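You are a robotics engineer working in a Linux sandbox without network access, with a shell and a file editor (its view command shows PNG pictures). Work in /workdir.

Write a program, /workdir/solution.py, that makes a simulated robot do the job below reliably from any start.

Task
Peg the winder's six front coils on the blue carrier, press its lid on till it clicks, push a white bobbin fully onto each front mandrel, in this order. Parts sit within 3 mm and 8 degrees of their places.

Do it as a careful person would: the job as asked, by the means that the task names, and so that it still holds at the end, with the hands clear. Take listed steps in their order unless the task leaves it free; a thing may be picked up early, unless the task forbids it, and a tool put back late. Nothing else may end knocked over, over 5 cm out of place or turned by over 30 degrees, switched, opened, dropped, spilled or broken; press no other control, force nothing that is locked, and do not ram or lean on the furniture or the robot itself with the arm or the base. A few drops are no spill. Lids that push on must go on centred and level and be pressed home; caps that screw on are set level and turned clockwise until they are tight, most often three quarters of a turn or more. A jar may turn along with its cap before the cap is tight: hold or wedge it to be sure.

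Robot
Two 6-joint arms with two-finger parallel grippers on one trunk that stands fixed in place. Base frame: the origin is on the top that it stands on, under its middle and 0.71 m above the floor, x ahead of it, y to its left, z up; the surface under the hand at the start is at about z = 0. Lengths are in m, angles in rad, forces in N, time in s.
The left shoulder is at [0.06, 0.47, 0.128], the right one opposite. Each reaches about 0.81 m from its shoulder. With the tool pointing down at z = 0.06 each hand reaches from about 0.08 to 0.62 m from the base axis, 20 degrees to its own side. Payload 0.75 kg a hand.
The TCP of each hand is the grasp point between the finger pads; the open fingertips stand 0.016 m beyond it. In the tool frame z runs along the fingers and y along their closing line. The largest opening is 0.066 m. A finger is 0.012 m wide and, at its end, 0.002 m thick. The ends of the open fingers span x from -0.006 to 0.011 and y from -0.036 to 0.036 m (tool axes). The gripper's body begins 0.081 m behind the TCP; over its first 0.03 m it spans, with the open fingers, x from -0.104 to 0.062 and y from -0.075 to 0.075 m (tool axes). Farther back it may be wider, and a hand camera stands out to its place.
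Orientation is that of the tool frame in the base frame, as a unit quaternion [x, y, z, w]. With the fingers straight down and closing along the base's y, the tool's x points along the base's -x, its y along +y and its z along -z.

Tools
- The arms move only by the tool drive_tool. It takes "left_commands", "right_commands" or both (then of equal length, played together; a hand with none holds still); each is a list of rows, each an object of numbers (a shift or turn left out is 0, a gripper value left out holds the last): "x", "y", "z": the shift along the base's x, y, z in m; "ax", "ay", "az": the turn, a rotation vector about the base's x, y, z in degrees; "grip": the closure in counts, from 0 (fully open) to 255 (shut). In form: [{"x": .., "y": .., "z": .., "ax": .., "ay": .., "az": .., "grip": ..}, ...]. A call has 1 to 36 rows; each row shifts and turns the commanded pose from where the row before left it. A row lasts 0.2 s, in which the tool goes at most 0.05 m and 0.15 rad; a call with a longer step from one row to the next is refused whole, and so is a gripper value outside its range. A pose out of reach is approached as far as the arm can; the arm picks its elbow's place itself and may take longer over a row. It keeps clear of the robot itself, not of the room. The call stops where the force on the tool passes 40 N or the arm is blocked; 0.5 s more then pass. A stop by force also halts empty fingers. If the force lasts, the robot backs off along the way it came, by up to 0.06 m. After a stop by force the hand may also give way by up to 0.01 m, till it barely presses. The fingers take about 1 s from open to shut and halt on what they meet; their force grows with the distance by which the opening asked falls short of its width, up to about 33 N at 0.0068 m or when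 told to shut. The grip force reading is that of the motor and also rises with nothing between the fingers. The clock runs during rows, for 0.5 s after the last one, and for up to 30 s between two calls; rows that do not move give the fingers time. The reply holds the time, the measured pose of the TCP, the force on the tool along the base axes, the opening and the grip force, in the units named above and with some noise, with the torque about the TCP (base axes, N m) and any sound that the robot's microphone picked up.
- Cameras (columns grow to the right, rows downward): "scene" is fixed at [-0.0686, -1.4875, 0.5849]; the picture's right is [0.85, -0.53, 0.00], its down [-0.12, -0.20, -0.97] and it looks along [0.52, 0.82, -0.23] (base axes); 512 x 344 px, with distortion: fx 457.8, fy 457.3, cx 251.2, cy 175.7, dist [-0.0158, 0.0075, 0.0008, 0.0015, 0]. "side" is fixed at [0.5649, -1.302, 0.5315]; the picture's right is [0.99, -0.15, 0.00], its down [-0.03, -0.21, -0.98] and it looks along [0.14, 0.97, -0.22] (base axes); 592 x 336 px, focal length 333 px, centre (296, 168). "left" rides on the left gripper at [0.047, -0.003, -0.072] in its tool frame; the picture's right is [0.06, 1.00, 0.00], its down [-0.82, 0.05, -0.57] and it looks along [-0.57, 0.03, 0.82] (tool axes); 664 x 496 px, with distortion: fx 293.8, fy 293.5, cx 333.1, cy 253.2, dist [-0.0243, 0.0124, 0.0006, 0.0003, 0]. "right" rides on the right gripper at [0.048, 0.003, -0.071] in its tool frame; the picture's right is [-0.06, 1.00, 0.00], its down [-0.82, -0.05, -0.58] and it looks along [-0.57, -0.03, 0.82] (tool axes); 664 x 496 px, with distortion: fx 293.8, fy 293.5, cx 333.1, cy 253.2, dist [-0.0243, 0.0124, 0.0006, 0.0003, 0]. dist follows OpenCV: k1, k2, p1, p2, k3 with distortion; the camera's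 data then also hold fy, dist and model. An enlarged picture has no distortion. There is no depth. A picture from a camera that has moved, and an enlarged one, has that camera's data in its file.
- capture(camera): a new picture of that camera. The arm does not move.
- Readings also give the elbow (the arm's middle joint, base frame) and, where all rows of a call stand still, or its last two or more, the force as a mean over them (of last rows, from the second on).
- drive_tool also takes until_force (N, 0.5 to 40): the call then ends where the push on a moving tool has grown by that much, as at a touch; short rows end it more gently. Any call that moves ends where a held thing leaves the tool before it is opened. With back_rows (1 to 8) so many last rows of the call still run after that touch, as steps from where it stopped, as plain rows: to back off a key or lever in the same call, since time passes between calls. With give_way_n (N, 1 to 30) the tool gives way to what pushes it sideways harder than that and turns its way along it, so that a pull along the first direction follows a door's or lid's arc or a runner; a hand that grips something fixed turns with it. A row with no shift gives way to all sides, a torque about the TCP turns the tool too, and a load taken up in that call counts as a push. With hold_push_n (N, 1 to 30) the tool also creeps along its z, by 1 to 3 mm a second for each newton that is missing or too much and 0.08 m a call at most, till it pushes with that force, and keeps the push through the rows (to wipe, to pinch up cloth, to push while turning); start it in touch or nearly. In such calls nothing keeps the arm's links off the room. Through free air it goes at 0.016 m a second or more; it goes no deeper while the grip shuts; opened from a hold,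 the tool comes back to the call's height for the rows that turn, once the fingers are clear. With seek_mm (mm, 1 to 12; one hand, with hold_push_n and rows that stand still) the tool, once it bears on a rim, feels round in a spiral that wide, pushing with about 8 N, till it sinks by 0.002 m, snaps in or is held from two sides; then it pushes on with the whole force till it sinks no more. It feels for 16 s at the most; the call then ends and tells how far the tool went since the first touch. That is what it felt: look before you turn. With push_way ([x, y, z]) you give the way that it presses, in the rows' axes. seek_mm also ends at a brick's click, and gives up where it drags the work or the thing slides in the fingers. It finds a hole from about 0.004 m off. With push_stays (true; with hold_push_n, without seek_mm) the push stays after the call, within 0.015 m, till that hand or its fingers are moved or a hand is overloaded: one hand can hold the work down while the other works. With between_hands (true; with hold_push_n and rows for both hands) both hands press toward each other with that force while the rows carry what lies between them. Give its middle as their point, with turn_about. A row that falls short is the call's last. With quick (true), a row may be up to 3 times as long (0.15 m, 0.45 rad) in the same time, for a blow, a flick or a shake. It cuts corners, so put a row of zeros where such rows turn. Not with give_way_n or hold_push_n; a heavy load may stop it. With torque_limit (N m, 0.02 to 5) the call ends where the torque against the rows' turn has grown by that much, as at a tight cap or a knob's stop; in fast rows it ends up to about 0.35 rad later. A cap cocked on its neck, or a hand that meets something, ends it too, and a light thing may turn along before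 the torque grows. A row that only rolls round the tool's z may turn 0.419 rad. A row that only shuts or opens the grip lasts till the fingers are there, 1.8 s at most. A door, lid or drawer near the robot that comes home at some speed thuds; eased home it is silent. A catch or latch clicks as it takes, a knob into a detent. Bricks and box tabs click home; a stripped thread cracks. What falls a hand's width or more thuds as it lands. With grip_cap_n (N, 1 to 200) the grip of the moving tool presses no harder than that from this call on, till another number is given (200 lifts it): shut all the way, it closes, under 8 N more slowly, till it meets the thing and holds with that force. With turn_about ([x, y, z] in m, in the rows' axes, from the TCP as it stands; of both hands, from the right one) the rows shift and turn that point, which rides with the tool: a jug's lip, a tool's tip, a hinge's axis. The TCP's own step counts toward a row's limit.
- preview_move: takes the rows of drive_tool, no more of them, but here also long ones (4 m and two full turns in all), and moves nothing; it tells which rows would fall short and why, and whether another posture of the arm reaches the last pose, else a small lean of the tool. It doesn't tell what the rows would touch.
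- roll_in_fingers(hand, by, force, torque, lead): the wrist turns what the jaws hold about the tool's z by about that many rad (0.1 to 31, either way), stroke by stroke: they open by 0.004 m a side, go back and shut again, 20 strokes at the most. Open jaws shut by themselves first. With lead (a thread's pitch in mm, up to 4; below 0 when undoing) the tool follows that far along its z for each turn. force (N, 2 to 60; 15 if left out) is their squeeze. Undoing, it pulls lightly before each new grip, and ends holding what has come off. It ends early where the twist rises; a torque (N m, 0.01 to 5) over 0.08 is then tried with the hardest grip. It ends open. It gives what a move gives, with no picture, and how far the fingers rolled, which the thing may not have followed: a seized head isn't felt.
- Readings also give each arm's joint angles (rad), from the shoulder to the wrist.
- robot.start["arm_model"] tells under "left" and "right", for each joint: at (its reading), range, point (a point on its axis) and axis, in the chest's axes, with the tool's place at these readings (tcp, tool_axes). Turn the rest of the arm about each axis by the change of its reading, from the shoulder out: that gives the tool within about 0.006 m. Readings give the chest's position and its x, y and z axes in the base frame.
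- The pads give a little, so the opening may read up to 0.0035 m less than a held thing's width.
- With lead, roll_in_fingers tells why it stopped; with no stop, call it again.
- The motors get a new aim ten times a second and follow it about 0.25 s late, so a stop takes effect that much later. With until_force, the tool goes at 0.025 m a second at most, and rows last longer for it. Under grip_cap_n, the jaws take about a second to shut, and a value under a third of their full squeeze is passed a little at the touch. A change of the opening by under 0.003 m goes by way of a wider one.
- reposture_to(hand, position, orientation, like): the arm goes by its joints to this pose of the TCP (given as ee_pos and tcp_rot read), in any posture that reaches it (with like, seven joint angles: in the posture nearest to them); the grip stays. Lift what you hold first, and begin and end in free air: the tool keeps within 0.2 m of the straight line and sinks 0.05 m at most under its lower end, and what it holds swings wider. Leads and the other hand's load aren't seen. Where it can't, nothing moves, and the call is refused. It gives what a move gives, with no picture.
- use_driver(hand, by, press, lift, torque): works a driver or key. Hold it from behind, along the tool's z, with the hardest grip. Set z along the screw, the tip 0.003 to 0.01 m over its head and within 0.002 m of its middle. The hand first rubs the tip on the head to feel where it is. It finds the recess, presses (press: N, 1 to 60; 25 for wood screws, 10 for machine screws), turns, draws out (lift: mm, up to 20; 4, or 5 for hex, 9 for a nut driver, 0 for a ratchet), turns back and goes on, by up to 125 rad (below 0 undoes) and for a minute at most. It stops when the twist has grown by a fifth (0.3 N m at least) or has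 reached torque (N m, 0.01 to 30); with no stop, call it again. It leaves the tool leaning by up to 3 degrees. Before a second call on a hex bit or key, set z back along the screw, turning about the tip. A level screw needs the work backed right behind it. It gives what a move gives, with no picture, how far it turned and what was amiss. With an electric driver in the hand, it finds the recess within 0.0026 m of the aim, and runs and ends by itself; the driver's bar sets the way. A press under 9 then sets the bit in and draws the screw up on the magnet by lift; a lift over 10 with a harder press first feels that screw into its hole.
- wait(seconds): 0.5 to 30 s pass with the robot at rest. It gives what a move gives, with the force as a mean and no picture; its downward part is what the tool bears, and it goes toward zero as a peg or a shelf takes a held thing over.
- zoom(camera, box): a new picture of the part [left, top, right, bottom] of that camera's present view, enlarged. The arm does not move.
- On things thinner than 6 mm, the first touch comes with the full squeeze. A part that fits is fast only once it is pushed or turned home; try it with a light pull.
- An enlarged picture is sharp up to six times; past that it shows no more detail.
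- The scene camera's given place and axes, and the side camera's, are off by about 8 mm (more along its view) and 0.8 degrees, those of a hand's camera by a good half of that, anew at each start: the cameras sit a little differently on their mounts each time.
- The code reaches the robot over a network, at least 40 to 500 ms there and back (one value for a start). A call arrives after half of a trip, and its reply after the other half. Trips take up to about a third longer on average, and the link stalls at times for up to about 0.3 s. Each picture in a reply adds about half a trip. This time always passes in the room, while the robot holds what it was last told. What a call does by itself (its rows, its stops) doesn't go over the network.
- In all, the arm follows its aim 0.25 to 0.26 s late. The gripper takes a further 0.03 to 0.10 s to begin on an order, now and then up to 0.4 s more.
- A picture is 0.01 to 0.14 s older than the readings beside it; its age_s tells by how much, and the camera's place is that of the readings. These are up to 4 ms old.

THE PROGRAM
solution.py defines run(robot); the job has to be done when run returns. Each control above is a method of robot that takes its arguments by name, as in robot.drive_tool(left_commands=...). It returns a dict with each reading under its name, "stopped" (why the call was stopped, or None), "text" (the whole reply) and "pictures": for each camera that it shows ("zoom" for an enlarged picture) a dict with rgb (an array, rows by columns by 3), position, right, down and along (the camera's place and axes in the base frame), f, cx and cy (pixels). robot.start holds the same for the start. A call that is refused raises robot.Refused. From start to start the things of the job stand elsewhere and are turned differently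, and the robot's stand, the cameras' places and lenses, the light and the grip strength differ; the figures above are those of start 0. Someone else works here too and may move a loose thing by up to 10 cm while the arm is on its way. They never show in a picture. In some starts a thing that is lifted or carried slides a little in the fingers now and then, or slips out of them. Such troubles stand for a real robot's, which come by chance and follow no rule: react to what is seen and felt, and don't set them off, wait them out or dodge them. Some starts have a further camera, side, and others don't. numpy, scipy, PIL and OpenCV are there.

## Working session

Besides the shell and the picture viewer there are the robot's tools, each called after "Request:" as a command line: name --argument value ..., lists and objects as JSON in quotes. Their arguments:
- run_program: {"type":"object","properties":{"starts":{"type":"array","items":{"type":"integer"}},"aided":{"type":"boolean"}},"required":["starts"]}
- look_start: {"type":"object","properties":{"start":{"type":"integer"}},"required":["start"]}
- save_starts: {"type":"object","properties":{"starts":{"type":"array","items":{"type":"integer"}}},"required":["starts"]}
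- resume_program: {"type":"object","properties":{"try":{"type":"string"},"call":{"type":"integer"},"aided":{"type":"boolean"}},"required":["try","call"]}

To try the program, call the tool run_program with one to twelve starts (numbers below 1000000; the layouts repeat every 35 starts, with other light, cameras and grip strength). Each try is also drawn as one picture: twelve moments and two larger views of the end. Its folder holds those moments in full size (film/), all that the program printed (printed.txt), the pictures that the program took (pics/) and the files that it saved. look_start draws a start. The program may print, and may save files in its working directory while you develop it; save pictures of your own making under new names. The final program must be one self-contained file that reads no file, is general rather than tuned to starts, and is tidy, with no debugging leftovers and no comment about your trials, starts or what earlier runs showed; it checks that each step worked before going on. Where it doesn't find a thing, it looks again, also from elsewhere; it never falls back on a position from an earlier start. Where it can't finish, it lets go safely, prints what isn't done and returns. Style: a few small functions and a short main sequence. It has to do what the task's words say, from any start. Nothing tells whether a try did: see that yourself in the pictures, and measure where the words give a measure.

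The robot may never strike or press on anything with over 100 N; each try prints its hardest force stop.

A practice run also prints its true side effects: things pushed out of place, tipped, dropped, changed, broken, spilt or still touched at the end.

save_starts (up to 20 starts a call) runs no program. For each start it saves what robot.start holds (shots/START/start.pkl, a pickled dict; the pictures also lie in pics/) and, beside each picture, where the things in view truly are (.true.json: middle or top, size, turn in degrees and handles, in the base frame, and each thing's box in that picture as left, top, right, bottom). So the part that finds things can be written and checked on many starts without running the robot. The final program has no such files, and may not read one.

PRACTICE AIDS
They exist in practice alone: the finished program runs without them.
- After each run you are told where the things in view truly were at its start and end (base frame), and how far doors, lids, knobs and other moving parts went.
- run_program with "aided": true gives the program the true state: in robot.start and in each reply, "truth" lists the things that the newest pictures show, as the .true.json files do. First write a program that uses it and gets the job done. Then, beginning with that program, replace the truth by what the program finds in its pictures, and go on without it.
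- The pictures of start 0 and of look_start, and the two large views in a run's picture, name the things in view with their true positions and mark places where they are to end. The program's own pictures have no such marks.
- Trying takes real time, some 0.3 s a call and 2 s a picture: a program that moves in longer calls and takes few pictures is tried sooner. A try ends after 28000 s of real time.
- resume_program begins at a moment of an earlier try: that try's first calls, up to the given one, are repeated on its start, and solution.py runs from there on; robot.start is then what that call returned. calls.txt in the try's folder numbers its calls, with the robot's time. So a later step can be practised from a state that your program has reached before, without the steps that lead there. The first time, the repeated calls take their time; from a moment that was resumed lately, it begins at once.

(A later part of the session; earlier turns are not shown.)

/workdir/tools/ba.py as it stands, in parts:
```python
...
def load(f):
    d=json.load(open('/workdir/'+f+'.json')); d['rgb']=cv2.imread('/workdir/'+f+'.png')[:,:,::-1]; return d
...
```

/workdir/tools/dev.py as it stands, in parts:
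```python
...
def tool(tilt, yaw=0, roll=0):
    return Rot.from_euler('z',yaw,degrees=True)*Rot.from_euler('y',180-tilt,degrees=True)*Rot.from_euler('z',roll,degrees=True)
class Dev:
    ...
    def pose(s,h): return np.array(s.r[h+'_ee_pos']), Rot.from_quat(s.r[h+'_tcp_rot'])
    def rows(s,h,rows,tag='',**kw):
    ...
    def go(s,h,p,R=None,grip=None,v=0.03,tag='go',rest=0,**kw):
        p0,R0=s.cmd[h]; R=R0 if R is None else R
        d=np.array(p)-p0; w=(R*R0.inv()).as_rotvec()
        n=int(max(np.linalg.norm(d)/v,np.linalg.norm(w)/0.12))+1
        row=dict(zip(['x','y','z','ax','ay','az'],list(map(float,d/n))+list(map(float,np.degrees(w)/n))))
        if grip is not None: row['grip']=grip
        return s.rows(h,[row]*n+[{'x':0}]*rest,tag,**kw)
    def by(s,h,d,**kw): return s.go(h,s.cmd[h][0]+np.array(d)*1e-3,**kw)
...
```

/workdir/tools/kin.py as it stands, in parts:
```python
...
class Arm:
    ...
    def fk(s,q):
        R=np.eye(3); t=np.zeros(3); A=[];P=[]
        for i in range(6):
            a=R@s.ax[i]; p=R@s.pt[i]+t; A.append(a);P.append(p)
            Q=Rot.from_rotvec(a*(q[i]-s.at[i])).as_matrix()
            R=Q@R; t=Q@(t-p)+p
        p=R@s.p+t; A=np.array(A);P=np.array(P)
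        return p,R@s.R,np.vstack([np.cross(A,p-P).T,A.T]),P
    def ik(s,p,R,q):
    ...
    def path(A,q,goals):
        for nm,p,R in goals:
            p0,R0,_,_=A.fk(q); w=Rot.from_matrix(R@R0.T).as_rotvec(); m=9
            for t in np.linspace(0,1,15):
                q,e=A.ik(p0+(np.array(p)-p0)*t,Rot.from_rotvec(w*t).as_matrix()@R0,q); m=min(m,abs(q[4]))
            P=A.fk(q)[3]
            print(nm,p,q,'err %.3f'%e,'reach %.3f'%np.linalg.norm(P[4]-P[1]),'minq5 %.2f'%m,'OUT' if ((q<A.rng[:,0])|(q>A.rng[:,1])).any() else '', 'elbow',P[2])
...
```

View /tmp/m.png

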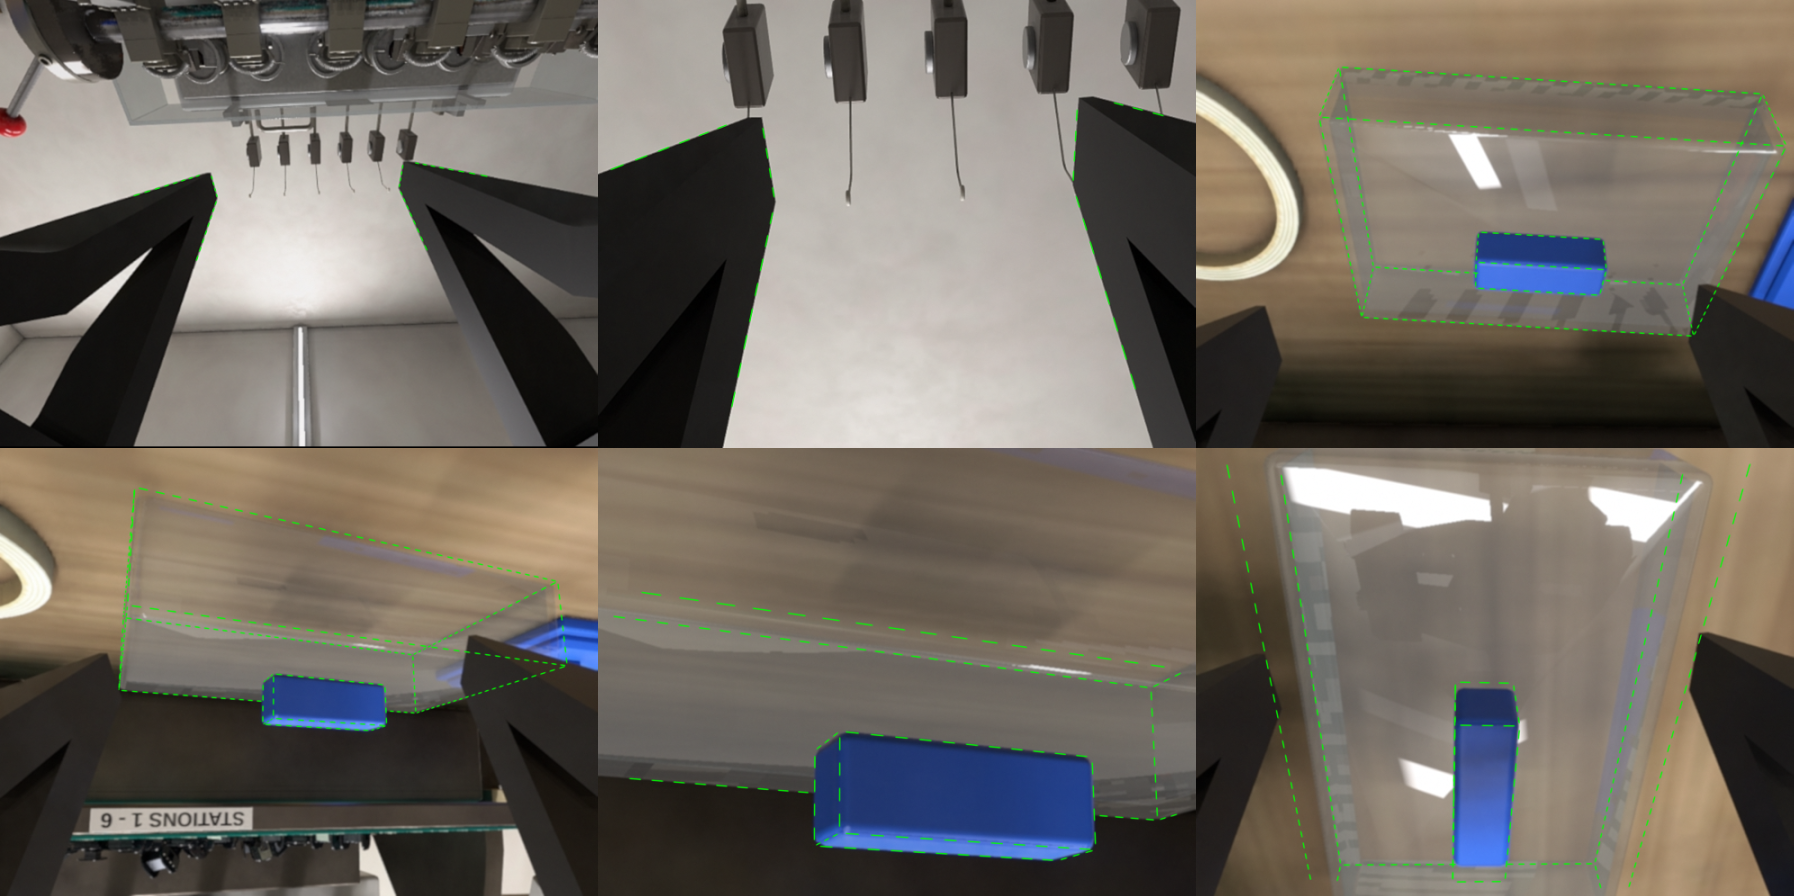

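```bash
cd /workdir
cat > solution.py <<'EOF'
import sys; sys.path.insert(0,'/workdir/tools')
from dev import *
from kin import Arm
def run(robot):
    d=Dev(robot); R='right'; L='left'
    A={h:Arm(robot.start['arm_model'][h]) for h in (L,R)}
    out=[]
    def meas(h):
        q=np.array(d.r[h+'_joint angles'])[[0,1,3,4,5,6]]; p,M=d.pose(h)
        return A[h].ik(p,M.as_matrix(),q)[0]
    sys.stdout=open('/dev/null','w')
    for h,p,T in ((R,[.3,-.27,.227],tool(90)),(R,[.17,-.1,.12],tool(0)),(R,[.17,.07,.1],tool(0)),(R,None,None),(L,[.17,.07,.15],tool(0)),(L,[.3,.07,.227],tool(90))):
        if p is None: d.go(R,[.2,-.35,.3]); d.go(L,[.2,.2,.33]); continue
        d.go(h,p,T); q0=A[h].ik(d.cmd[h][0],d.cmd[h][1].as_matrix(),meas(h))[0]; offs=[]
        sg=np.array([1,1,-1,1,1,1])
        for k in (30,34,38,0,-30,-34,-38,0,30,34,38):
            q=q0+sg*k*1e-3; p,M,_,_=A[h].fk(q); d.go(h,p,Rot.from_matrix(M),rest=1); offs.append((q-meas(h))*sg*1e3)
        o=np.array(offs); out.append((h,o))
    sys.stdout=sys.__stdout__
    pickle.dump(out,open('band.pkl','wb'))
EOF
```

```text
(no output)
```

Request:
run_program --starts '[1,2,3]'

```text
start 1: the program ran to its end; ended at 87 s after 62 calls; force stops 0; side effects: none; picture: runs/008_start1/film.png
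truly, at the start (base frame, m): blue coil carrier middle [0.223, 0.114, 0.013], turned -2.0 degrees; wound coil middle [0.398, 0.124, 0.227], turned -90.0 degrees; wound coil middle [0.398, 0.024, 0.227], turned -90.0 degrees; wound coil middle [0.398, -0.076, 0.227], turned -90.0 degrees; wound coil middle [0.398, -0.176, 0.227], turned -90.0 degrees; wound coil middle [0.398, -0.276, 0.227], turned -90.0 degrees; wound coil middle [0.398, -0.376, 0.227], turned -90.0 degrees; clear carrier lid middle [0.236, -0.074, 0.024], turned -77.0 degrees; wound coil middle [0.635, 0.124, 0.297], turned -90.0 degrees; wound coil middle [0.635, 0.024, 0.297], turned -90.0 degrees; wound coil middle [0.635, -0.076, 0.297], turned -90.0 degrees; wound coil middle [0.635, -0.176, 0.297], turned -90.0 degrees; wound coil middle [0.635, -0.276, 0.297], turned -90.0 degrees; wound coil middle [0.635, -0.376, 0.297], turned -90.0 degrees; white bobbin middle [0.209, -0.362, 0.019], turned -58.0 degrees; white bobbin middle [0.232, -0.4, 0.019], turned -58.0 degrees
truly, at the end (base frame, m): blue coil carrier middle [0.223, 0.114, 0.013], turned -2.0 degrees; wound coil middle [0.398, 0.124, 0.227], turned -90.0 degrees; wound coil middle [0.398, 0.024, 0.227], turned -90.0 degrees; wound coil middle [0.398, -0.076, 0.227], turned -90.0 degrees; wound coil middle [0.398, -0.176, 0.227], turned -90.0 degrees; wound coil middle [0.398, -0.276, 0.227], turned -90.0 degrees; wound coil middle [0.398, -0.376, 0.227], turned -90.0 degrees; clear carrier lid middle [0.236, -0.074, 0.024], turned -77.0 degrees; wound coil middle [0.635, 0.124, 0.297], turned -90.0 degrees; wound coil middle [0.635, 0.024, 0.297], turned -90.0 degrees; wound coil middle [0.635, -0.076, 0.297], turned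 -90.0 degrees; wound coil middle [0.635, -0.176, 0.297], turned -90.0 degrees; wound coil middle [0.635, -0.276, 0.297], turned -90.0 degrees; wound coil middle [0.635, -0.376, 0.297], turned -90.0 degrees; white bobbin middle [0.209, -0.362, 0.019], turned -58.0 degrees; white bobbin middle [0.232, -0.4, 0.019], turned -58.0 degrees

start 2: the program ran to its end; ended at 92 s after 62 calls; force stops 0; side effects: none; picture: runs/008_start2/film.png
truly, at the start (base frame, m): blue coil carrier middle [0.241, 0.098, 0.013], turned -96.0 degrees; wound coil middle [0.448, 0.124, 0.227], turned -90.0 degrees; wound coil middle [0.448, 0.024, 0.227], turned -90.0 degrees; wound coil middle [0.448, -0.076, 0.227], turned -90.0 degrees; wound coil middle [0.448, -0.176, 0.227], turned -90.0 degrees; wound coil middle [0.448, -0.276, 0.227], turned -90.0 degrees; wound coil middle [0.448, -0.376, 0.227], turned -90.0 degrees; clear carrier lid middle [0.296, -0.074, 0.024], turned -115.0 degrees; wound coil middle [0.685, 0.124, 0.297], turned -90.0 degrees; wound coil middle [0.685, 0.024, 0.297], turned -90.0 degrees; wound coil middle [0.685, -0.076, 0.297], turned -90.0 degrees; wound coil middle [0.685, -0.176, 0.297], turned -90.0 degrees; wound coil middle [0.685, -0.276, 0.297], turned -90.0 degrees; wound coil middle [0.685, -0.376, 0.297], turned -90.0 degrees; white bobbin middle [0.295, -0.351, 0.019], turned -105.0 degrees; white bobbin middle [0.284, -0.393, 0.019], turned -105.0 degrees
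truly, at the end (base frame, m): blue coil carrier middle [0.241, 0.098, 0.013], turned -96.0 degrees; wound coil middle [0.448, 0.124, 0.227], turned -90.0 degrees; wound coil middle [0.448, 0.024, 0.227], turned -90.0 degrees; wound coil middle [0.448, -0.076, 0.227], turned -90.0 degrees; wound coil middle [0.448, -0.176, 0.227], turned -90.0 degrees; wound coil middle [0.448, -0.276, 0.227], turned -90.0 degrees; wound coil middle [0.448, -0.376, 0.227], turned -90.0 degrees; clear carrier lid middle [0.296, -0.074, 0.024], turned -115.0 degrees; wound coil middle [0.685, 0.124, 0.297], turned -90.0 degrees; wound coil middle [0.685, 0.024, 0.297], turned -90.0 degrees; wound coil middle [0.685, -0.076, 0.297], turned -90.0 degrees; wound coil middle [0.685, -0.176, 0.297], turned -90.0 degrees; wound coil middle [0.685, -0.276, 0.297], turned -90.0 degrees; wound coil middle [0.685, -0.376, 0.297], turned -90.0 degrees; white bobbin middle [0.295, -0.351, 0.019], turned -105.0 degrees; white bobbin middle [0.284, -0.393, 0.019], turned -105.0 degrees

start 3: the program ran to its end; ended at 85 s after 62 calls; force stops 0; side effects: none; picture: runs/008_start3/film.png
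truly, at the start (base frame, m): blue coil carrier middle [0.25, 0.092, 0.013], turned -78.0 degrees; wound coil middle [0.448, 0.124, 0.227], turned -90.0 degrees; wound coil middle [0.448, 0.024, 0.227], turned -90.0 degrees; wound coil middle [0.448, -0.076, 0.227], turned -90.0 degrees; wound coil middle [0.448, -0.176, 0.227], turned -90.0 degrees; wound coil middle [0.448, -0.276, 0.227], turned -90.0 degrees; wound coil middle [0.448, -0.376, 0.227], turned -90.0 degrees; clear carrier lid middle [0.316, -0.077, 0.024], turned -96.0 degrees; wound coil middle [0.685, 0.124, 0.297], turned -90.0 degrees; wound coil middle [0.685, 0.024, 0.297], turned -90.0 degrees; wound coil middle [0.685, -0.076, 0.297], turned -90.0 degrees; wound coil middle [0.685, -0.176, 0.297], turned -90.0 degrees; wound coil middle [0.685, -0.276, 0.297], turned -90.0 degrees; wound coil middle [0.685, -0.376, 0.297], turned -90.0 degrees; white bobbin middle [0.302, -0.33, 0.019], turned -101.0 degrees; white bobbin middle [0.294, -0.374, 0.019], turned -101.0 degrees
truly, at the end (base frame, m): blue coil carrier middle [0.25, 0.092, 0.013], turned -78.0 degrees; wound coil middle [0.448, 0.124, 0.227], turned -90.0 degrees; wound coil middle [0.448, 0.024, 0.227], turned -90.0 degrees; wound coil middle [0.448, -0.076, 0.227], turned -90.0 degrees; wound coil middle [0.448, -0.176, 0.227], turned -90.0 degrees; wound coil middle [0.448, -0.276, 0.227], turned -90.0 degrees; wound coil middle [0.448, -0.376, 0.227], turned -90.0 degrees; clear carrier lid middle [0.316, -0.077, 0.024], turned -96.0 degrees; wound coil middle [0.685, 0.124, 0.297], turned -90.0 degrees; wound coil middle [0.685, 0.024, 0.297], turned -90.0 degrees; wound coil middle [0.685, -0.076, 0.297], turned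 -90.0 degrees; wound coil middle [0.685, -0.176, 0.297], turned -90.0 degrees; wound coil middle [0.685, -0.276, 0.297], turned -90.0 degrees; wound coil middle [0.685, -0.376, 0.297], turned -90.0 degrees; white bobbin middle [0.302, -0.33, 0.019], turned -101.0 degrees; white bobbin middle [0.294, -0.374, 0.019], turned -101.0 degrees
```

```bash
cd /workdir; python3 -c "
import pickle,glob,numpy as np
np.set_printoptions(precision=0,suppress=True,linewidth=170)
for f in sorted(glob.glob('runs/*/band.pkl')):
    for h,o in pickle.load(open(f,'rb')):
        up=o[[0,1,2,8,9,10]]; dn=o[[4,5,6]]
        print(f[5:15],h[0],'half',(up.mean(0)-dn.mean(0))/2,'mid',(up.mean(0)+dn.mean(0))/2,'sd',up.std(0),'long-short',(o[7]-o[[8,9,10]].mean(0)-o[3]+o[[4,5,6]].mean(0))/2)
"; ls -l --time-style=full-iso runs/*/band.pkl runs/0{08,09,10}*/solution.py
```

```text
008_start1 r half [ 7.  3.  8.  4. -0.  3.] mid [-1.  7. 12. 10.  1.  8.] sd [2. 2. 3. 3. 2. 5.] long-short [ 4.  2. -2.  0.  6.  2.]
008_start1 r half [ 5. 12.  8.  5. -1.  2.] mid [-7.  2. 18.  9.  4. -7.] sd [3. 4. 6. 2. 3. 1.] long-short [ 2. -4. -1. -5.  3.  2.]
008_start1 r half [ 4. 19. 15.  4.  5.  4.] mid [-5.  3. 45. 10. 22. -4.] sd [3. 3. 8. 1. 6. 2.] long-short [-0. -2. -4. -3. -2.  2.]
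008_start1 l half [4. 9. 5. 3. 2. 8.] mid [-10.  -9.   9.  14.  -6. -12.] sd [3. 4. 5. 3. 3. 3.] long-short [-2. -1.  0. -2. -0. -0.]
008_start1 l half [ 3. 10.  5.  3.  0.  7.] mid [ -4. -12.  12.  -1.  -9.   2.] sd [1. 2. 2. 2. 1. 4.] long-short [-1.  1.  1.  1.  3.  1.]
008_start2 r half [5. 6. 7. 2. 2. 7.] mid [-4.  6. 13.  4. -0.  6.] sd [1. 2. 1. 1. 3. 2.] long-short [ 2.  4. -0.  0.  6.  1.]
008_start2 r half [ 4. 11.  9.  4.  3.  3.] mid [ -7.   3.  22.   9.   8. -10.] sd [1. 2. 2. 3. 2. 3.] long-short [ 2.  2.  1. -4. -1.  4.]
008_start2 r half [ 3. 17. 12.  4.  6.  6.] mid [-5.  4. 49.  9. 24. -3.] sd [2. 4. 7. 2. 5. 3.] long-short [-1. -3. -7. -3. -7.  0.]
008_start2 l half [ 5.  9.  6.  3. -0.  6.] mid [ -9. -12.   1.  14. -11. -12.] sd [2. 2. 3. 3. 2. 2.] long-short [-2.  3.  4. -1.  0. -4.]
008_start2 l half [ 6. 10.  9.  4.  2.  5.] mid [ -4. -17.   4.  -0.  -9.   3.] sd [1. 1. 2. 2. 1. 2.] long-short [-1.  1. -2. -3.  2.  2.]
008_start3 r half [ 6.  4. 11.  3.  3.  4.] mid [-4.  2. 10.  7. -3.  7.] sd [3. 6. 2. 2. 3. 6.] long-short [-0. -1. -2. -0. -0. -5.]
008_start3 r half [ 8.  8.  5.  3. -0.  9.] mid [ -8.   0.  20.   9.   9. -10.] sd [1. 3. 2. 2. 2. 2.] long-short [-1.  4.  6. -3.  2.  1.]
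008_start3 r half [ 2. 15.  8.  3.  2.  3.] mid [-2. -2. 38.  9. 19.  0.] sd [2. 5. 8. 2. 6. 2.] long-short [-0.  4. 10. -3.  7.  4.]
008_start3 l half [ 6. 12.  9.  2.  1.  5.] mid [-12. -10.   7.  15.  -5. -16.] sd [2. 1. 5. 3. 6. 2.] long-short [-5. -1. -0.  3.  1. -4.]
008_start3 l half [ 7. 11.  8.  4.  3.  6.] mid [ -6. -18.   8.   1. -11.  -1.] sd [1. 1. 3. 2. 1. 2.] long-short [-3.  0.  1. -1. -1. -1.]
-rw-r--r-- 1 agent agent 2968 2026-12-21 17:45:32.834825689 +0000 runs/008_start1/band.pkl
-rw-r--r-- 1 agent agent 1034 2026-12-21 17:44:32.690847908 +0000 runs/008_start1/solution.py
-rw-r--r-- 1 agent agent 2968 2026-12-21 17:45:33.243228904 +0000 runs/008_start2/band.pkl
-rw-r--r-- 1 agent agent 1034 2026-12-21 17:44:32.825611878 +0000 runs/008_start2/solution.py
-rw-r--r-- 1 agent agent 2968 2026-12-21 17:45:31.110013406 +0000 runs/008_start3/band.pkl
-rw-r--r-- 1 agent agent 1034 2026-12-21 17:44:32.835485643 +0000 runs/008_start3/solution.pyls: cannot access 'runs/009*/solution.py': No such file or directory
ls: cannot access 'runs/010*/solution.py': No such file or directory
```

```bash
cd /workdir; cat > solution.py <<'EOF'
import sys; sys.path.insert(0,'/workdir/tools')
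from dev import *
from kin import Arm
def run(robot):
    d=Dev(robot); R='right'; L='left'
    A={h:Arm(robot.start['arm_model'][h]) for h in (L,R)}
    sys.stdout=open('/dev/null','w')
    def meas(h):
        q=np.array(d.r[h+'_joint angles'])[[0,1,3,4,5,6]]; p,M=d.pose(h)
        return A[h].ik(p,M.as_matrix(),q)[0]
    d.go(R,[.17,-.05,.14],tool(0))
    out=[]
    def rec(t): 
        qm=meas(R); qc=A[R].ik(d.cmd[R][0],d.cmd[R][1].as_matrix(),qm)[0]
        out.append((t,d.r['time_s'],d.pose(R)[0]-d.cmd[R][0],qc-qm,qm))
    for i in range(6): d.r=robot.wait(seconds=1.0); rec('wait')
    for i in range(6): d.rows(R,[{'x':0}]); rec('zero')
    for k in range(3):
        d.go(R,[.17,-.05,.16]); d.go(R,[.17,-.05,.13]); rec('down')
        for i in range(7): d.by(R,[0,0,-3]); rec('step')
    for k in range(4):
        d.go(R,[.17,-.05,.16]); d.go(R,[.17,-.05,.11],v=0.004); rec('slow')
    pickle.dump(out,open('w.pkl','wb'))
EOF
```

```text
(no output)
```

Request:
run_program --starts '[3]'

```text
start 3: the program ran to its end; ended at 64 s after 48 calls; force stops 0; side effects: none; picture: runs/009_start3/film.png
truly, at the start (base frame, m): blue coil carrier middle [0.25, 0.092, 0.013], turned -78.0 degrees; wound coil middle [0.448, 0.124, 0.227], turned -90.0 degrees; wound coil middle [0.448, 0.024, 0.227], turned -90.0 degrees; wound coil middle [0.448, -0.076, 0.227], turned -90.0 degrees; wound coil middle [0.448, -0.176, 0.227], turned -90.0 degrees; wound coil middle [0.448, -0.276, 0.227], turned -90.0 degrees; wound coil middle [0.448, -0.376, 0.227], turned -90.0 degrees; clear carrier lid middle [0.316, -0.077, 0.024], turned -96.0 degrees; wound coil middle [0.685, 0.124, 0.297], turned -90.0 degrees; wound coil middle [0.685,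 0.024, 0.297], turned -90.0 degrees; wound coil middle [0.685, -0.076, 0.297], turned -90.0 degrees; wound coil middle [0.685, -0.176, 0.297], turned -90.0 degrees; wound coil middle [0.685, -0.276, 0.297], turned -90.0 degrees; wound coil middle [0.685, -0.376, 0.297], turned -90.0 degrees; white bobbin middle [0.302, -0.33, 0.019], turned -101.0 degrees; white bobbin middle [0.294, -0.374, 0.019], turned -101.0 degrees
truly, at the end (base frame, m): blue coil carrier middle [0.25, 0.092, 0.013], turned -78.0 degrees; wound coil middle [0.448, 0.124, 0.227], turned -90.0 degrees; wound coil middle [0.448, 0.024, 0.227], turned -90.0 degrees; wound coil middle [0.448, -0.076, 0.227], turned -90.0 degrees; wound coil middle [0.448, -0.176, 0.227], turned -90.0 degrees; wound coil middle [0.448, -0.276, 0.227], turned -90.0 degrees; wound coil middle [0.448, -0.376, 0.227], turned -90.0 degrees; clear carrier lid middle [0.316, -0.077, 0.024], turned -96.0 degrees; wound coil middle [0.685, 0.124, 0.297], turned -90.0 degrees; wound coil middle [0.685, 0.024, 0.297], turned -90.0 degrees; wound coil middle [0.685, -0.076, 0.297], turned -90.0 degrees; wound coil middle [0.685, -0.176, 0.297], turned -90.0 degrees; wound coil middle [0.685, -0.276, 0.297], turned -90.0 degrees; wound coil middle [0.685, -0.376, 0.297], turned -90.0 degrees; white bobbin middle [0.302, -0.33, 0.019], turned -101.0 degrees; white bobbin middle [0.294, -0.374, 0.019], turned -101.0 degrees
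```

```bash
cd /workdir; python3 -c "
import pickle,glob,numpy as np
np.set_printoptions(precision=1,suppress=True,linewidth=170)
for t,s,p,o,q in pickle.load(open(sorted(glob.glob('runs/*/w.pkl'))[-1],'rb')): print(t,s,p*1e3,np.round(o*1e3).astype(int))
"
```

```text
wait 5.0 [-1.5 -5.  -5.4] [ -5   1 -20   9   1  -2]
wait 6.8 [-1.5 -4.7 -5.2] [ -5   0 -19   9   0  -3]
wait 8.5 [-1.5 -4.6 -5.1] [ -5   2 -20   9   2  -2]
wait 10.3 [-1.5 -4.4 -5. ] [ -5   1 -19   9   1  -2]
wait 12.0 [-1.5 -4.1 -4.9] [ -5   0 -17   9   0  -3]
wait 13.8 [-1.6 -3.7 -5. ] [ -5   0 -17   8   3  -3]
zero 14.7 [-1.7 -3.6 -4.9] [ -5   0 -17   8   2  -3]
zero 15.7 [-1.7 -3.5 -4.9] [ -6   0 -17  10   3  -4]
zero 16.6 [-1.7 -3.4 -4.9] [ -6   0 -16  10   3  -4]
zero 17.5 [-1.7 -3.3 -4.9] [ -6  -1 -16  10   2  -5]
zero 18.5 [-1.7 -3.2 -4.8] [ -6  -1 -15  10   2  -5]
zero 19.4 [-1.8 -3.3 -4.6] [ -7   0 -15  10   2  -5]
down 21.5 [-1.4 -1.4 -0.2] [-5  4 -6  7  0 -1]
step 22.5 [-1.3 -0.9 -0.9] [-6  2 -6  9  2 -3]
step 23.4 [-1.2 -0.8 -0.1] [-6  3 -6  9  2 -2]
step 24.4 [-1.5 -1.5 -0.3] [-7  4 -8  9  1 -3]
step 25.3 [-1.6 -1.3 -0.6] [-6  3 -7  7  1 -2]
step 26.3 [-1.5 -1.4 -0.5] [ -6   5 -10   9   4  -3]
step 27.2 [-1.2 -1.   0.3] [-6  3 -4  9 -1 -3]
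step 28.1 [-1.3 -0.9 -0.5] [-6  2 -5  9  1 -3]
down 30.4 [-1.5 -1.6 -1. ] [-7  3 -8  9  1 -5]
step 31.4 [-1.5 -1.  -1.1] [ -7   4 -10  10   6  -6]
step 32.4 [-1.6 -1.5 -0.8] [-8  4 -9 11  4 -6]
step 33.3 [-1.6 -1.6  0. ] [-8  5 -8 11  1 -6]
step 34.2 [-1.6 -1.1  1. ] [-8  5 -4 11 -2 -7]
step 35.2 [-1.5 -1.2  0. ] [-8  4 -6 11  1 -7]
step 36.1 [-1.6 -1.8  0.5] [-7  6 -8 11  0 -7]
step 37.0 [-1.9 -2.3  1.6] [-8  9 -9 11 -2 -7]
down 39.4 [-1.7 -1.9  0.8] [-7  7 -7  9 -1 -5]
step 40.3 [-1.6 -1.4 -0.2] [-7  4 -7  9  1 -5]
step 41.3 [-1.4 -0.9  0.3] [-6  4 -5  9  1 -5]
step 42.2 [-1.4 -1.2 -0.1] [-6  4 -6  9  0 -5]
step 43.2 [-1.4 -1.6  0.6] [-6  5 -6  9 -1 -5]
step 44.1 [-1.5 -2.2  0.2] [ -6   8 -12   9   4  -4]
step 45.1 [-1.3 -2.   0.7] [-6  7 -8  9 -1 -4]
step 46.0 [-1.4 -1.3  0.6] [-6  5 -5  9 -2 -5]
slow 50.5 [-1.2 -1.1  1.2] [-6  4 -2  9 -4 -5]
slow 55.0 [-1.3  0.1  2.3] [-7  2  5  9 -9 -6]
slow 59.5 [-1.5 -0.8  1.6] [-7  4 -1  9 -5 -6]
slow 64.0 [-1.4 -1.5  2.3] [-6  7 -2  9 -6 -5]
```

```bash
cd /workdir && ls -la . src tools runs && cat src/geo.py
```

```text
.:
total 40
drwxr-xr-x  8 agent agent 4096 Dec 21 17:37 .
drwxr-xr-x 22 root  root  4096 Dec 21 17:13 ..
drwxr-xr-x  2 agent agent 4096 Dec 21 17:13 pics
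drwxr-xr-x 11 agent agent 4096 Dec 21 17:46 runs
drwxr-xr-x 37 agent agent 4096 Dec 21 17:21 shots
-rw-r--r--  1 agent agent  986 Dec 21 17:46 solution.py
drwxr-xr-x  2 agent agent 4096 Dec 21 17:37 src
drwxr-xr-x  3 agent agent 4096 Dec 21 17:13 start0
drwxr-xr-x  3 agent agent 4096 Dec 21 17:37 tools

runs:
total 44
drwxr-xr-x 11 agent agent 4096 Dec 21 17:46 .
drwxr-xr-x  8 agent agent 4096 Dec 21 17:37 ..
drwxr-xr-x  3 agent agent 4096 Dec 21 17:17 002_start1
drwxr-xr-x  4 agent agent 4096 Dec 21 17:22 004_start0
drwxr-xr-x  4 agent agent 4096 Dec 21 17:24 005_start0
drwxr-xr-x  4 agent agent 4096 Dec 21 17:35 006_start0
drwxr-xr-x  4 agent agent 4096 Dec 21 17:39 007_start6
drwxr-xr-x  4 agent agent 4096 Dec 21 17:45 008_start1
drwxr-xr-x  4 agent agent 4096 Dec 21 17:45 008_start2
drwxr-xr-x  4 agent agent 4096 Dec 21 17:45 008_start3
drwxr-xr-x  4 agent agent 4096 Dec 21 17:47 009_start3

src:
total 20
drwxr-xr-x 2 agent agent 4096 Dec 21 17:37 .
drwxr-xr-x 8 agent agent 4096 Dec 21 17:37 ..
-rw-r--r-- 1 agent agent 9491 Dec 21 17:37 geo.py

tools:
total 36
drwxr-xr-x 3 agent agent 4096 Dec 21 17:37 .
drwxr-xr-x 8 agent agent 4096 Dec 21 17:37 ..
drwxr-xr-x 2 agent agent 4096 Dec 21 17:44 __pycache__
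-rw-r--r-- 1 agent agent 2406 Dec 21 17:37 ba.py
-rw-r--r-- 1 agent agent 2375 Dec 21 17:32 dev.py
-rw-r--r-- 1 agent agent 2669 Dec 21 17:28 kin.py
-rw-r--r-- 1 agent agent  960 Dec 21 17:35 lm.py
-rw-r--r-- 1 agent agent  699 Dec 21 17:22 mont.py
-rw-r--r-- 1 agent agent  226 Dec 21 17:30 pick.py
import itertools

import cv2
import numpy as np
from scipy.ndimage import gaussian_filter1d
from scipy.spatial import ConvexHull
from scipy.spatial.transform import Rotation

MM = 1e-3
DEG = np.pi / 180
EX, EY, EZ = np.eye(3)


# ---------------------------------------------------------------- poses (4 x 4 matrices)

def pose(at=(0, 0, 0), rot=np.eye(3)):
    T = np.eye(4)
    T[:3, :3], T[:3, 3] = rot, at
    return T


def turn(vector):
    return Rotation.from_rotvec(vector).as_matrix()


def turn_of(rot):
    return Rotation.from_matrix(rot).as_rotvec()


def inv(T):
    return pose(-T[:3, :3].T @ T[:3, 3], T[:3, :3].T)


def apply(T, points):
    return np.asarray(points) @ T[:3, :3].T + T[:3, 3]


def unit(v):
    return v / (np.linalg.norm(v, axis=-1, keepdims=True) + 1e-12)


def shifted(T, x=0.0, y=0.0, z=0.0):
    """T moved along its own axes."""
    return T @ pose((x, y, z))


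def spun(T, angle):
    """T turned about its own z."""
    return T @ pose(rot=turn(EZ * angle))


def gap(A, B):
    """Shift and turn from A to B, in A's axes."""
    D = inv(A) @ B
    return np.r_[D[:3, 3], turn_of(D[:3, :3])]


# ---------------------------------------------------------------- wire models of the things (mm)

def rect(half_x, half_y, z, x=0.0, y=0.0):
    return np.array([(x + i * half_x, y + j * half_y, z) for i, j in ((1, 1), (-1, 1), (-1, -1), (1, -1))], float)


def rounded(half_x, half_y, radius, z):
    corners = rect(half_x - radius, half_y - radius, z)
    return np.array([c + radius * np.array([np.cos(a), np.sin(a), 0]) for k, c in enumerate(corners)
                     for a in np.pi / 2 * (k + np.linspace(0, 1, 5))])


class Shape:
    """Short straight edge pieces, and convex solids that may hide them."""

    def __init__(self, piece):
        self.piece, self.ends, self.solids = piece, np.zeros((0, 2, 3)), []

    def lines(self, starts, stops):
        for a, b in zip(np.asarray(starts, float), np.asarray(stops, float)):
            marks = np.linspace(a, b, int(np.linalg.norm(b - a) / self.piece) + 2) * MM
            self.ends = np.concatenate([self.ends, np.stack([marks[:-1], marks[1:]], 1)])
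        return self

    def ring(self, points):
        return self.lines(points, np.roll(points, -1, 0))

    def solid(self, *rings):
        self.solids.append(np.unique(ConvexHull(np.vstack(rings) * MM).equations.round(8), axis=0))
        return self

    def block(self, low, high):
        return self.ring(low).ring(high).lines(low, high).solid(low, high)

    def hides(self, eye, points, grow=-0.05 * MM):
        """Which of the points can't be seen from the eye (both in the shape's axes)."""
        hidden = np.zeros(len(points), bool)
        for planes in self.solids:
            slope = (points - eye) @ planes[:, :3].T
            with np.errstate(divide="ignore", invalid="ignore"):
                t = (grow - planes[:, 3] - planes[:, :3] @ eye) / slope
            enter = np.where(slope < 0, t, 0).max(1)
            hidden |= enter < np.where(slope >= 0, t, 1).min(1).clip(max=1)
        return hidden


# ---------------------------------------------------------------- pictures and model fitting

class View:
    """A picture without distortion. Poses given to it are in the camera's axes."""

    def __init__(self, picture):
        self.f, self.centre = picture["f"], np.array([picture["cx"], picture["cy"]])
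        self.rgb = np.ascontiguousarray(picture["rgb"])
        self.size = np.array(self.rgb.shape[1::-1])
        if "dist" in picture:
            lens = np.array([[self.f, 0, self.centre[0]], [0, self.f, self.centre[1]], [0, 0, 1]])
            given = lens * [[1, 1, 1], [1, picture["fy"] / self.f, 1], [1, 1, 1]]
            maps = cv2.initUndistortRectifyMap(given, np.array(picture["dist"], float), None, lens,
                                               tuple(self.size), cv2.CV_32FC1)
            self.rgb = cv2.remap(self.rgb, *maps, cv2.INTER_CUBIC, borderMode=cv2.BORDER_REPLICATE)
        self.tone = np.sqrt(self.rgb.astype(np.float32) + 8)
        self.blockers = []

    def pixels(self, points):
        return points[..., :2] / np.maximum(points[..., 2:], 1e-3) * self.f + self.centre

    def rays(self, pixels):
        flat = (np.asarray(pixels, float) - self.centre) / self.f
        return np.concatenate([flat, np.ones(flat.shape[:-1] + (1,))], -1)

    def visible(self, shape, T):
        """The shape's edge pieces that show when it lies at T."""
        middle = shape.ends.mean(1)
        seen = apply(T, middle)
        ends = self.pixels(apply(T, shape.ends))
        keep = (seen[:, 2] > 0.01) & ((ends > 5) & (ends < self.size - 6)).all((1, 2))
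        keep &= np.linalg.norm(ends[:, 1] - ends[:, 0], axis=1) > 1
        keep &= ~shape.hides(inv(T)[:3, 3], middle)
        for other, place in self.blockers:
            keep &= ~other.hides(inv(place)[:3, 3], apply(inv(place), seen), grow=1.2 * MM)
        return shape.ends[keep]

    def edges(self, ends, reach):
        """For each piece (pixels): its normal, and how far along it the best edge lies, and how clear it is."""
        middle, half = ends.mean(1), (ends[:, 1] - ends[:, 0]) / 2
        normal = unit(half[:, ::-1] * [1, -1])
        steps = np.arange(-int(reach) - 4, int(reach) + 4.1, 0.5)
        grid = (middle[:, None, None] + normal[:, None, None] * steps[:, None, None]
                + half[:, None, None] * np.linspace(-0.8, 0.8, 7)[:, None]).astype(np.float32)
        strip = cv2.remap(self.tone, grid.reshape(len(ends), -1, 2), None, cv2.INTER_LINEAR,
                          borderMode=cv2.BORDER_REPLICATE).reshape(len(ends), len(steps), 7, 3).mean(2)
        slope = 2 * np.linalg.norm(gaussian_filter1d(strip, 1.8, axis=1, order=1), axis=2)
        left, mid, right = slope[:, :-2], slope[:, 1:-1], slope[:, 2:]
        place = steps[1:-1] + 0.25 * (left - right) / np.minimum(left - 2 * mid + right, -1e-6)
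        clear = np.where((mid > left) & (mid >= right), mid ** 2 / (mid ** 2 + 0.25 ** 2), 0)
        pick = np.arange(len(ends)), (clear * np.sqrt(mid) / (1 + (2 * steps[1:-1] / reach) ** 4)).argmax(1)
        return normal, np.where(clear[pick] > 0, place[pick], 0), clear[pick]

    def fit(self, shape, T, doubt, prior=None, reaches=(8, 6, 4, 3, 2, 2)):
        """Pull the shape onto the picture's edges. doubt: spread of shift and turn about the prior.

        Returns the pose and the share of the visible edges that were found."""
        prior = T if prior is None else prior
        share = 0.0
        for reach in reaches:
            ends = self.visible(shape, T)
            if len(ends) < 8:
                return T, 0.0
            points = ends.mean(1)
            normal, offset, clear = self.edges(self.pixels(apply(T, ends)), reach)
            target = self.pixels(apply(T, points)) + normal * offset[:, None]
            for _ in range(4):
                seen = apply(T, points)
                miss = ((target - self.pixels(seen)) * normal).sum(1)
                pull = np.c_[normal, -(normal * seen[:, :2]).sum(1) / seen[:, 2]] * self.f / seen[:, 2:] @ T[:3, :3]
                rows = np.c_[pull, np.cross(points, pull)]
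                weight = clear / (1 + (3 * miss / reach) ** 2) / (0.5 + reach / 4) ** 2
                step = np.linalg.solve((rows.T * weight) @ rows + np.diag(doubt ** -2.0),
                                       rows.T @ (weight * miss) + gap(T, prior) / doubt ** 2)
                T = T @ pose(step[:3], turn(step[3:]))
            share = np.mean((clear > 0.4) & (np.abs(miss) < 1.3))
        return T, share

    def edge_maps(self, shrink):
        """How clear an edge runs through each pixel, for eight directions of its normal."""
        small = cv2.GaussianBlur(cv2.resize(self.tone, None, fx=1 / shrink, fy=1 / shrink,
                                            interpolation=cv2.INTER_AREA), (0, 0), 0.7)
        gx, gy = (cv2.Sobel(small, cv2.CV_32F, i, 1 - i, scale=1 / 8) for i in (1, 0))
        across = [np.linalg.norm(gx * np.cos(a) + gy * np.sin(a), axis=2) for a in np.arange(8) * np.pi / 8]
        maps = []
        for k in range(8):
            strength = np.maximum(across[k] - 1.5 * across[k - 4], 0)
            strength = (strength / (strength + 0.25)).astype(np.float32)
            maps.append(cv2.GaussianBlur(strength, (0, 0), 0.6) - cv2.GaussianBlur(strength, (0, 0), 4))
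        return maps

    def search(self, shape, guesses, radius, shrink=2, keep=4):
        """Slide each guess over the picture, by up to radius (m). Returns the best poses, best first."""
        far = int(radius * self.f / guesses[0][2, 3] / shrink) + 1
        maps = [np.pad(m, far + 1) for m in self.edge_maps(shrink)]
        found = []
        for T in guesses:
            ends = self.pixels(apply(T, self.visible(shape, T)))
            if len(ends) < 8:
                continue
            run = ends[:, 1] - ends[:, 0]
            ways = np.rint(np.arctan2(-run[:, 0], run[:, 1]) * 8 / np.pi).astype(int) % 8
            spots = np.rint((ends.mean(1) + 0.5) / shrink - 0.5).astype(int) + 1
            score = sum(maps[k][v:v + 2 * far + 1, u:u + 2 * far + 1] for k, (u, v) in zip(ways, spots)) / len(ends)
            v, u = np.unravel_index(score.argmax(), score.shape)
            slide = np.array([u - far, v - far, 0]) * shrink * T[2, 3] / self.f
            found.append((score.max(), pose(slide) @ T))
        return [T for _, T in sorted(found, key=lambda item: -item[0])[:keep]]
```

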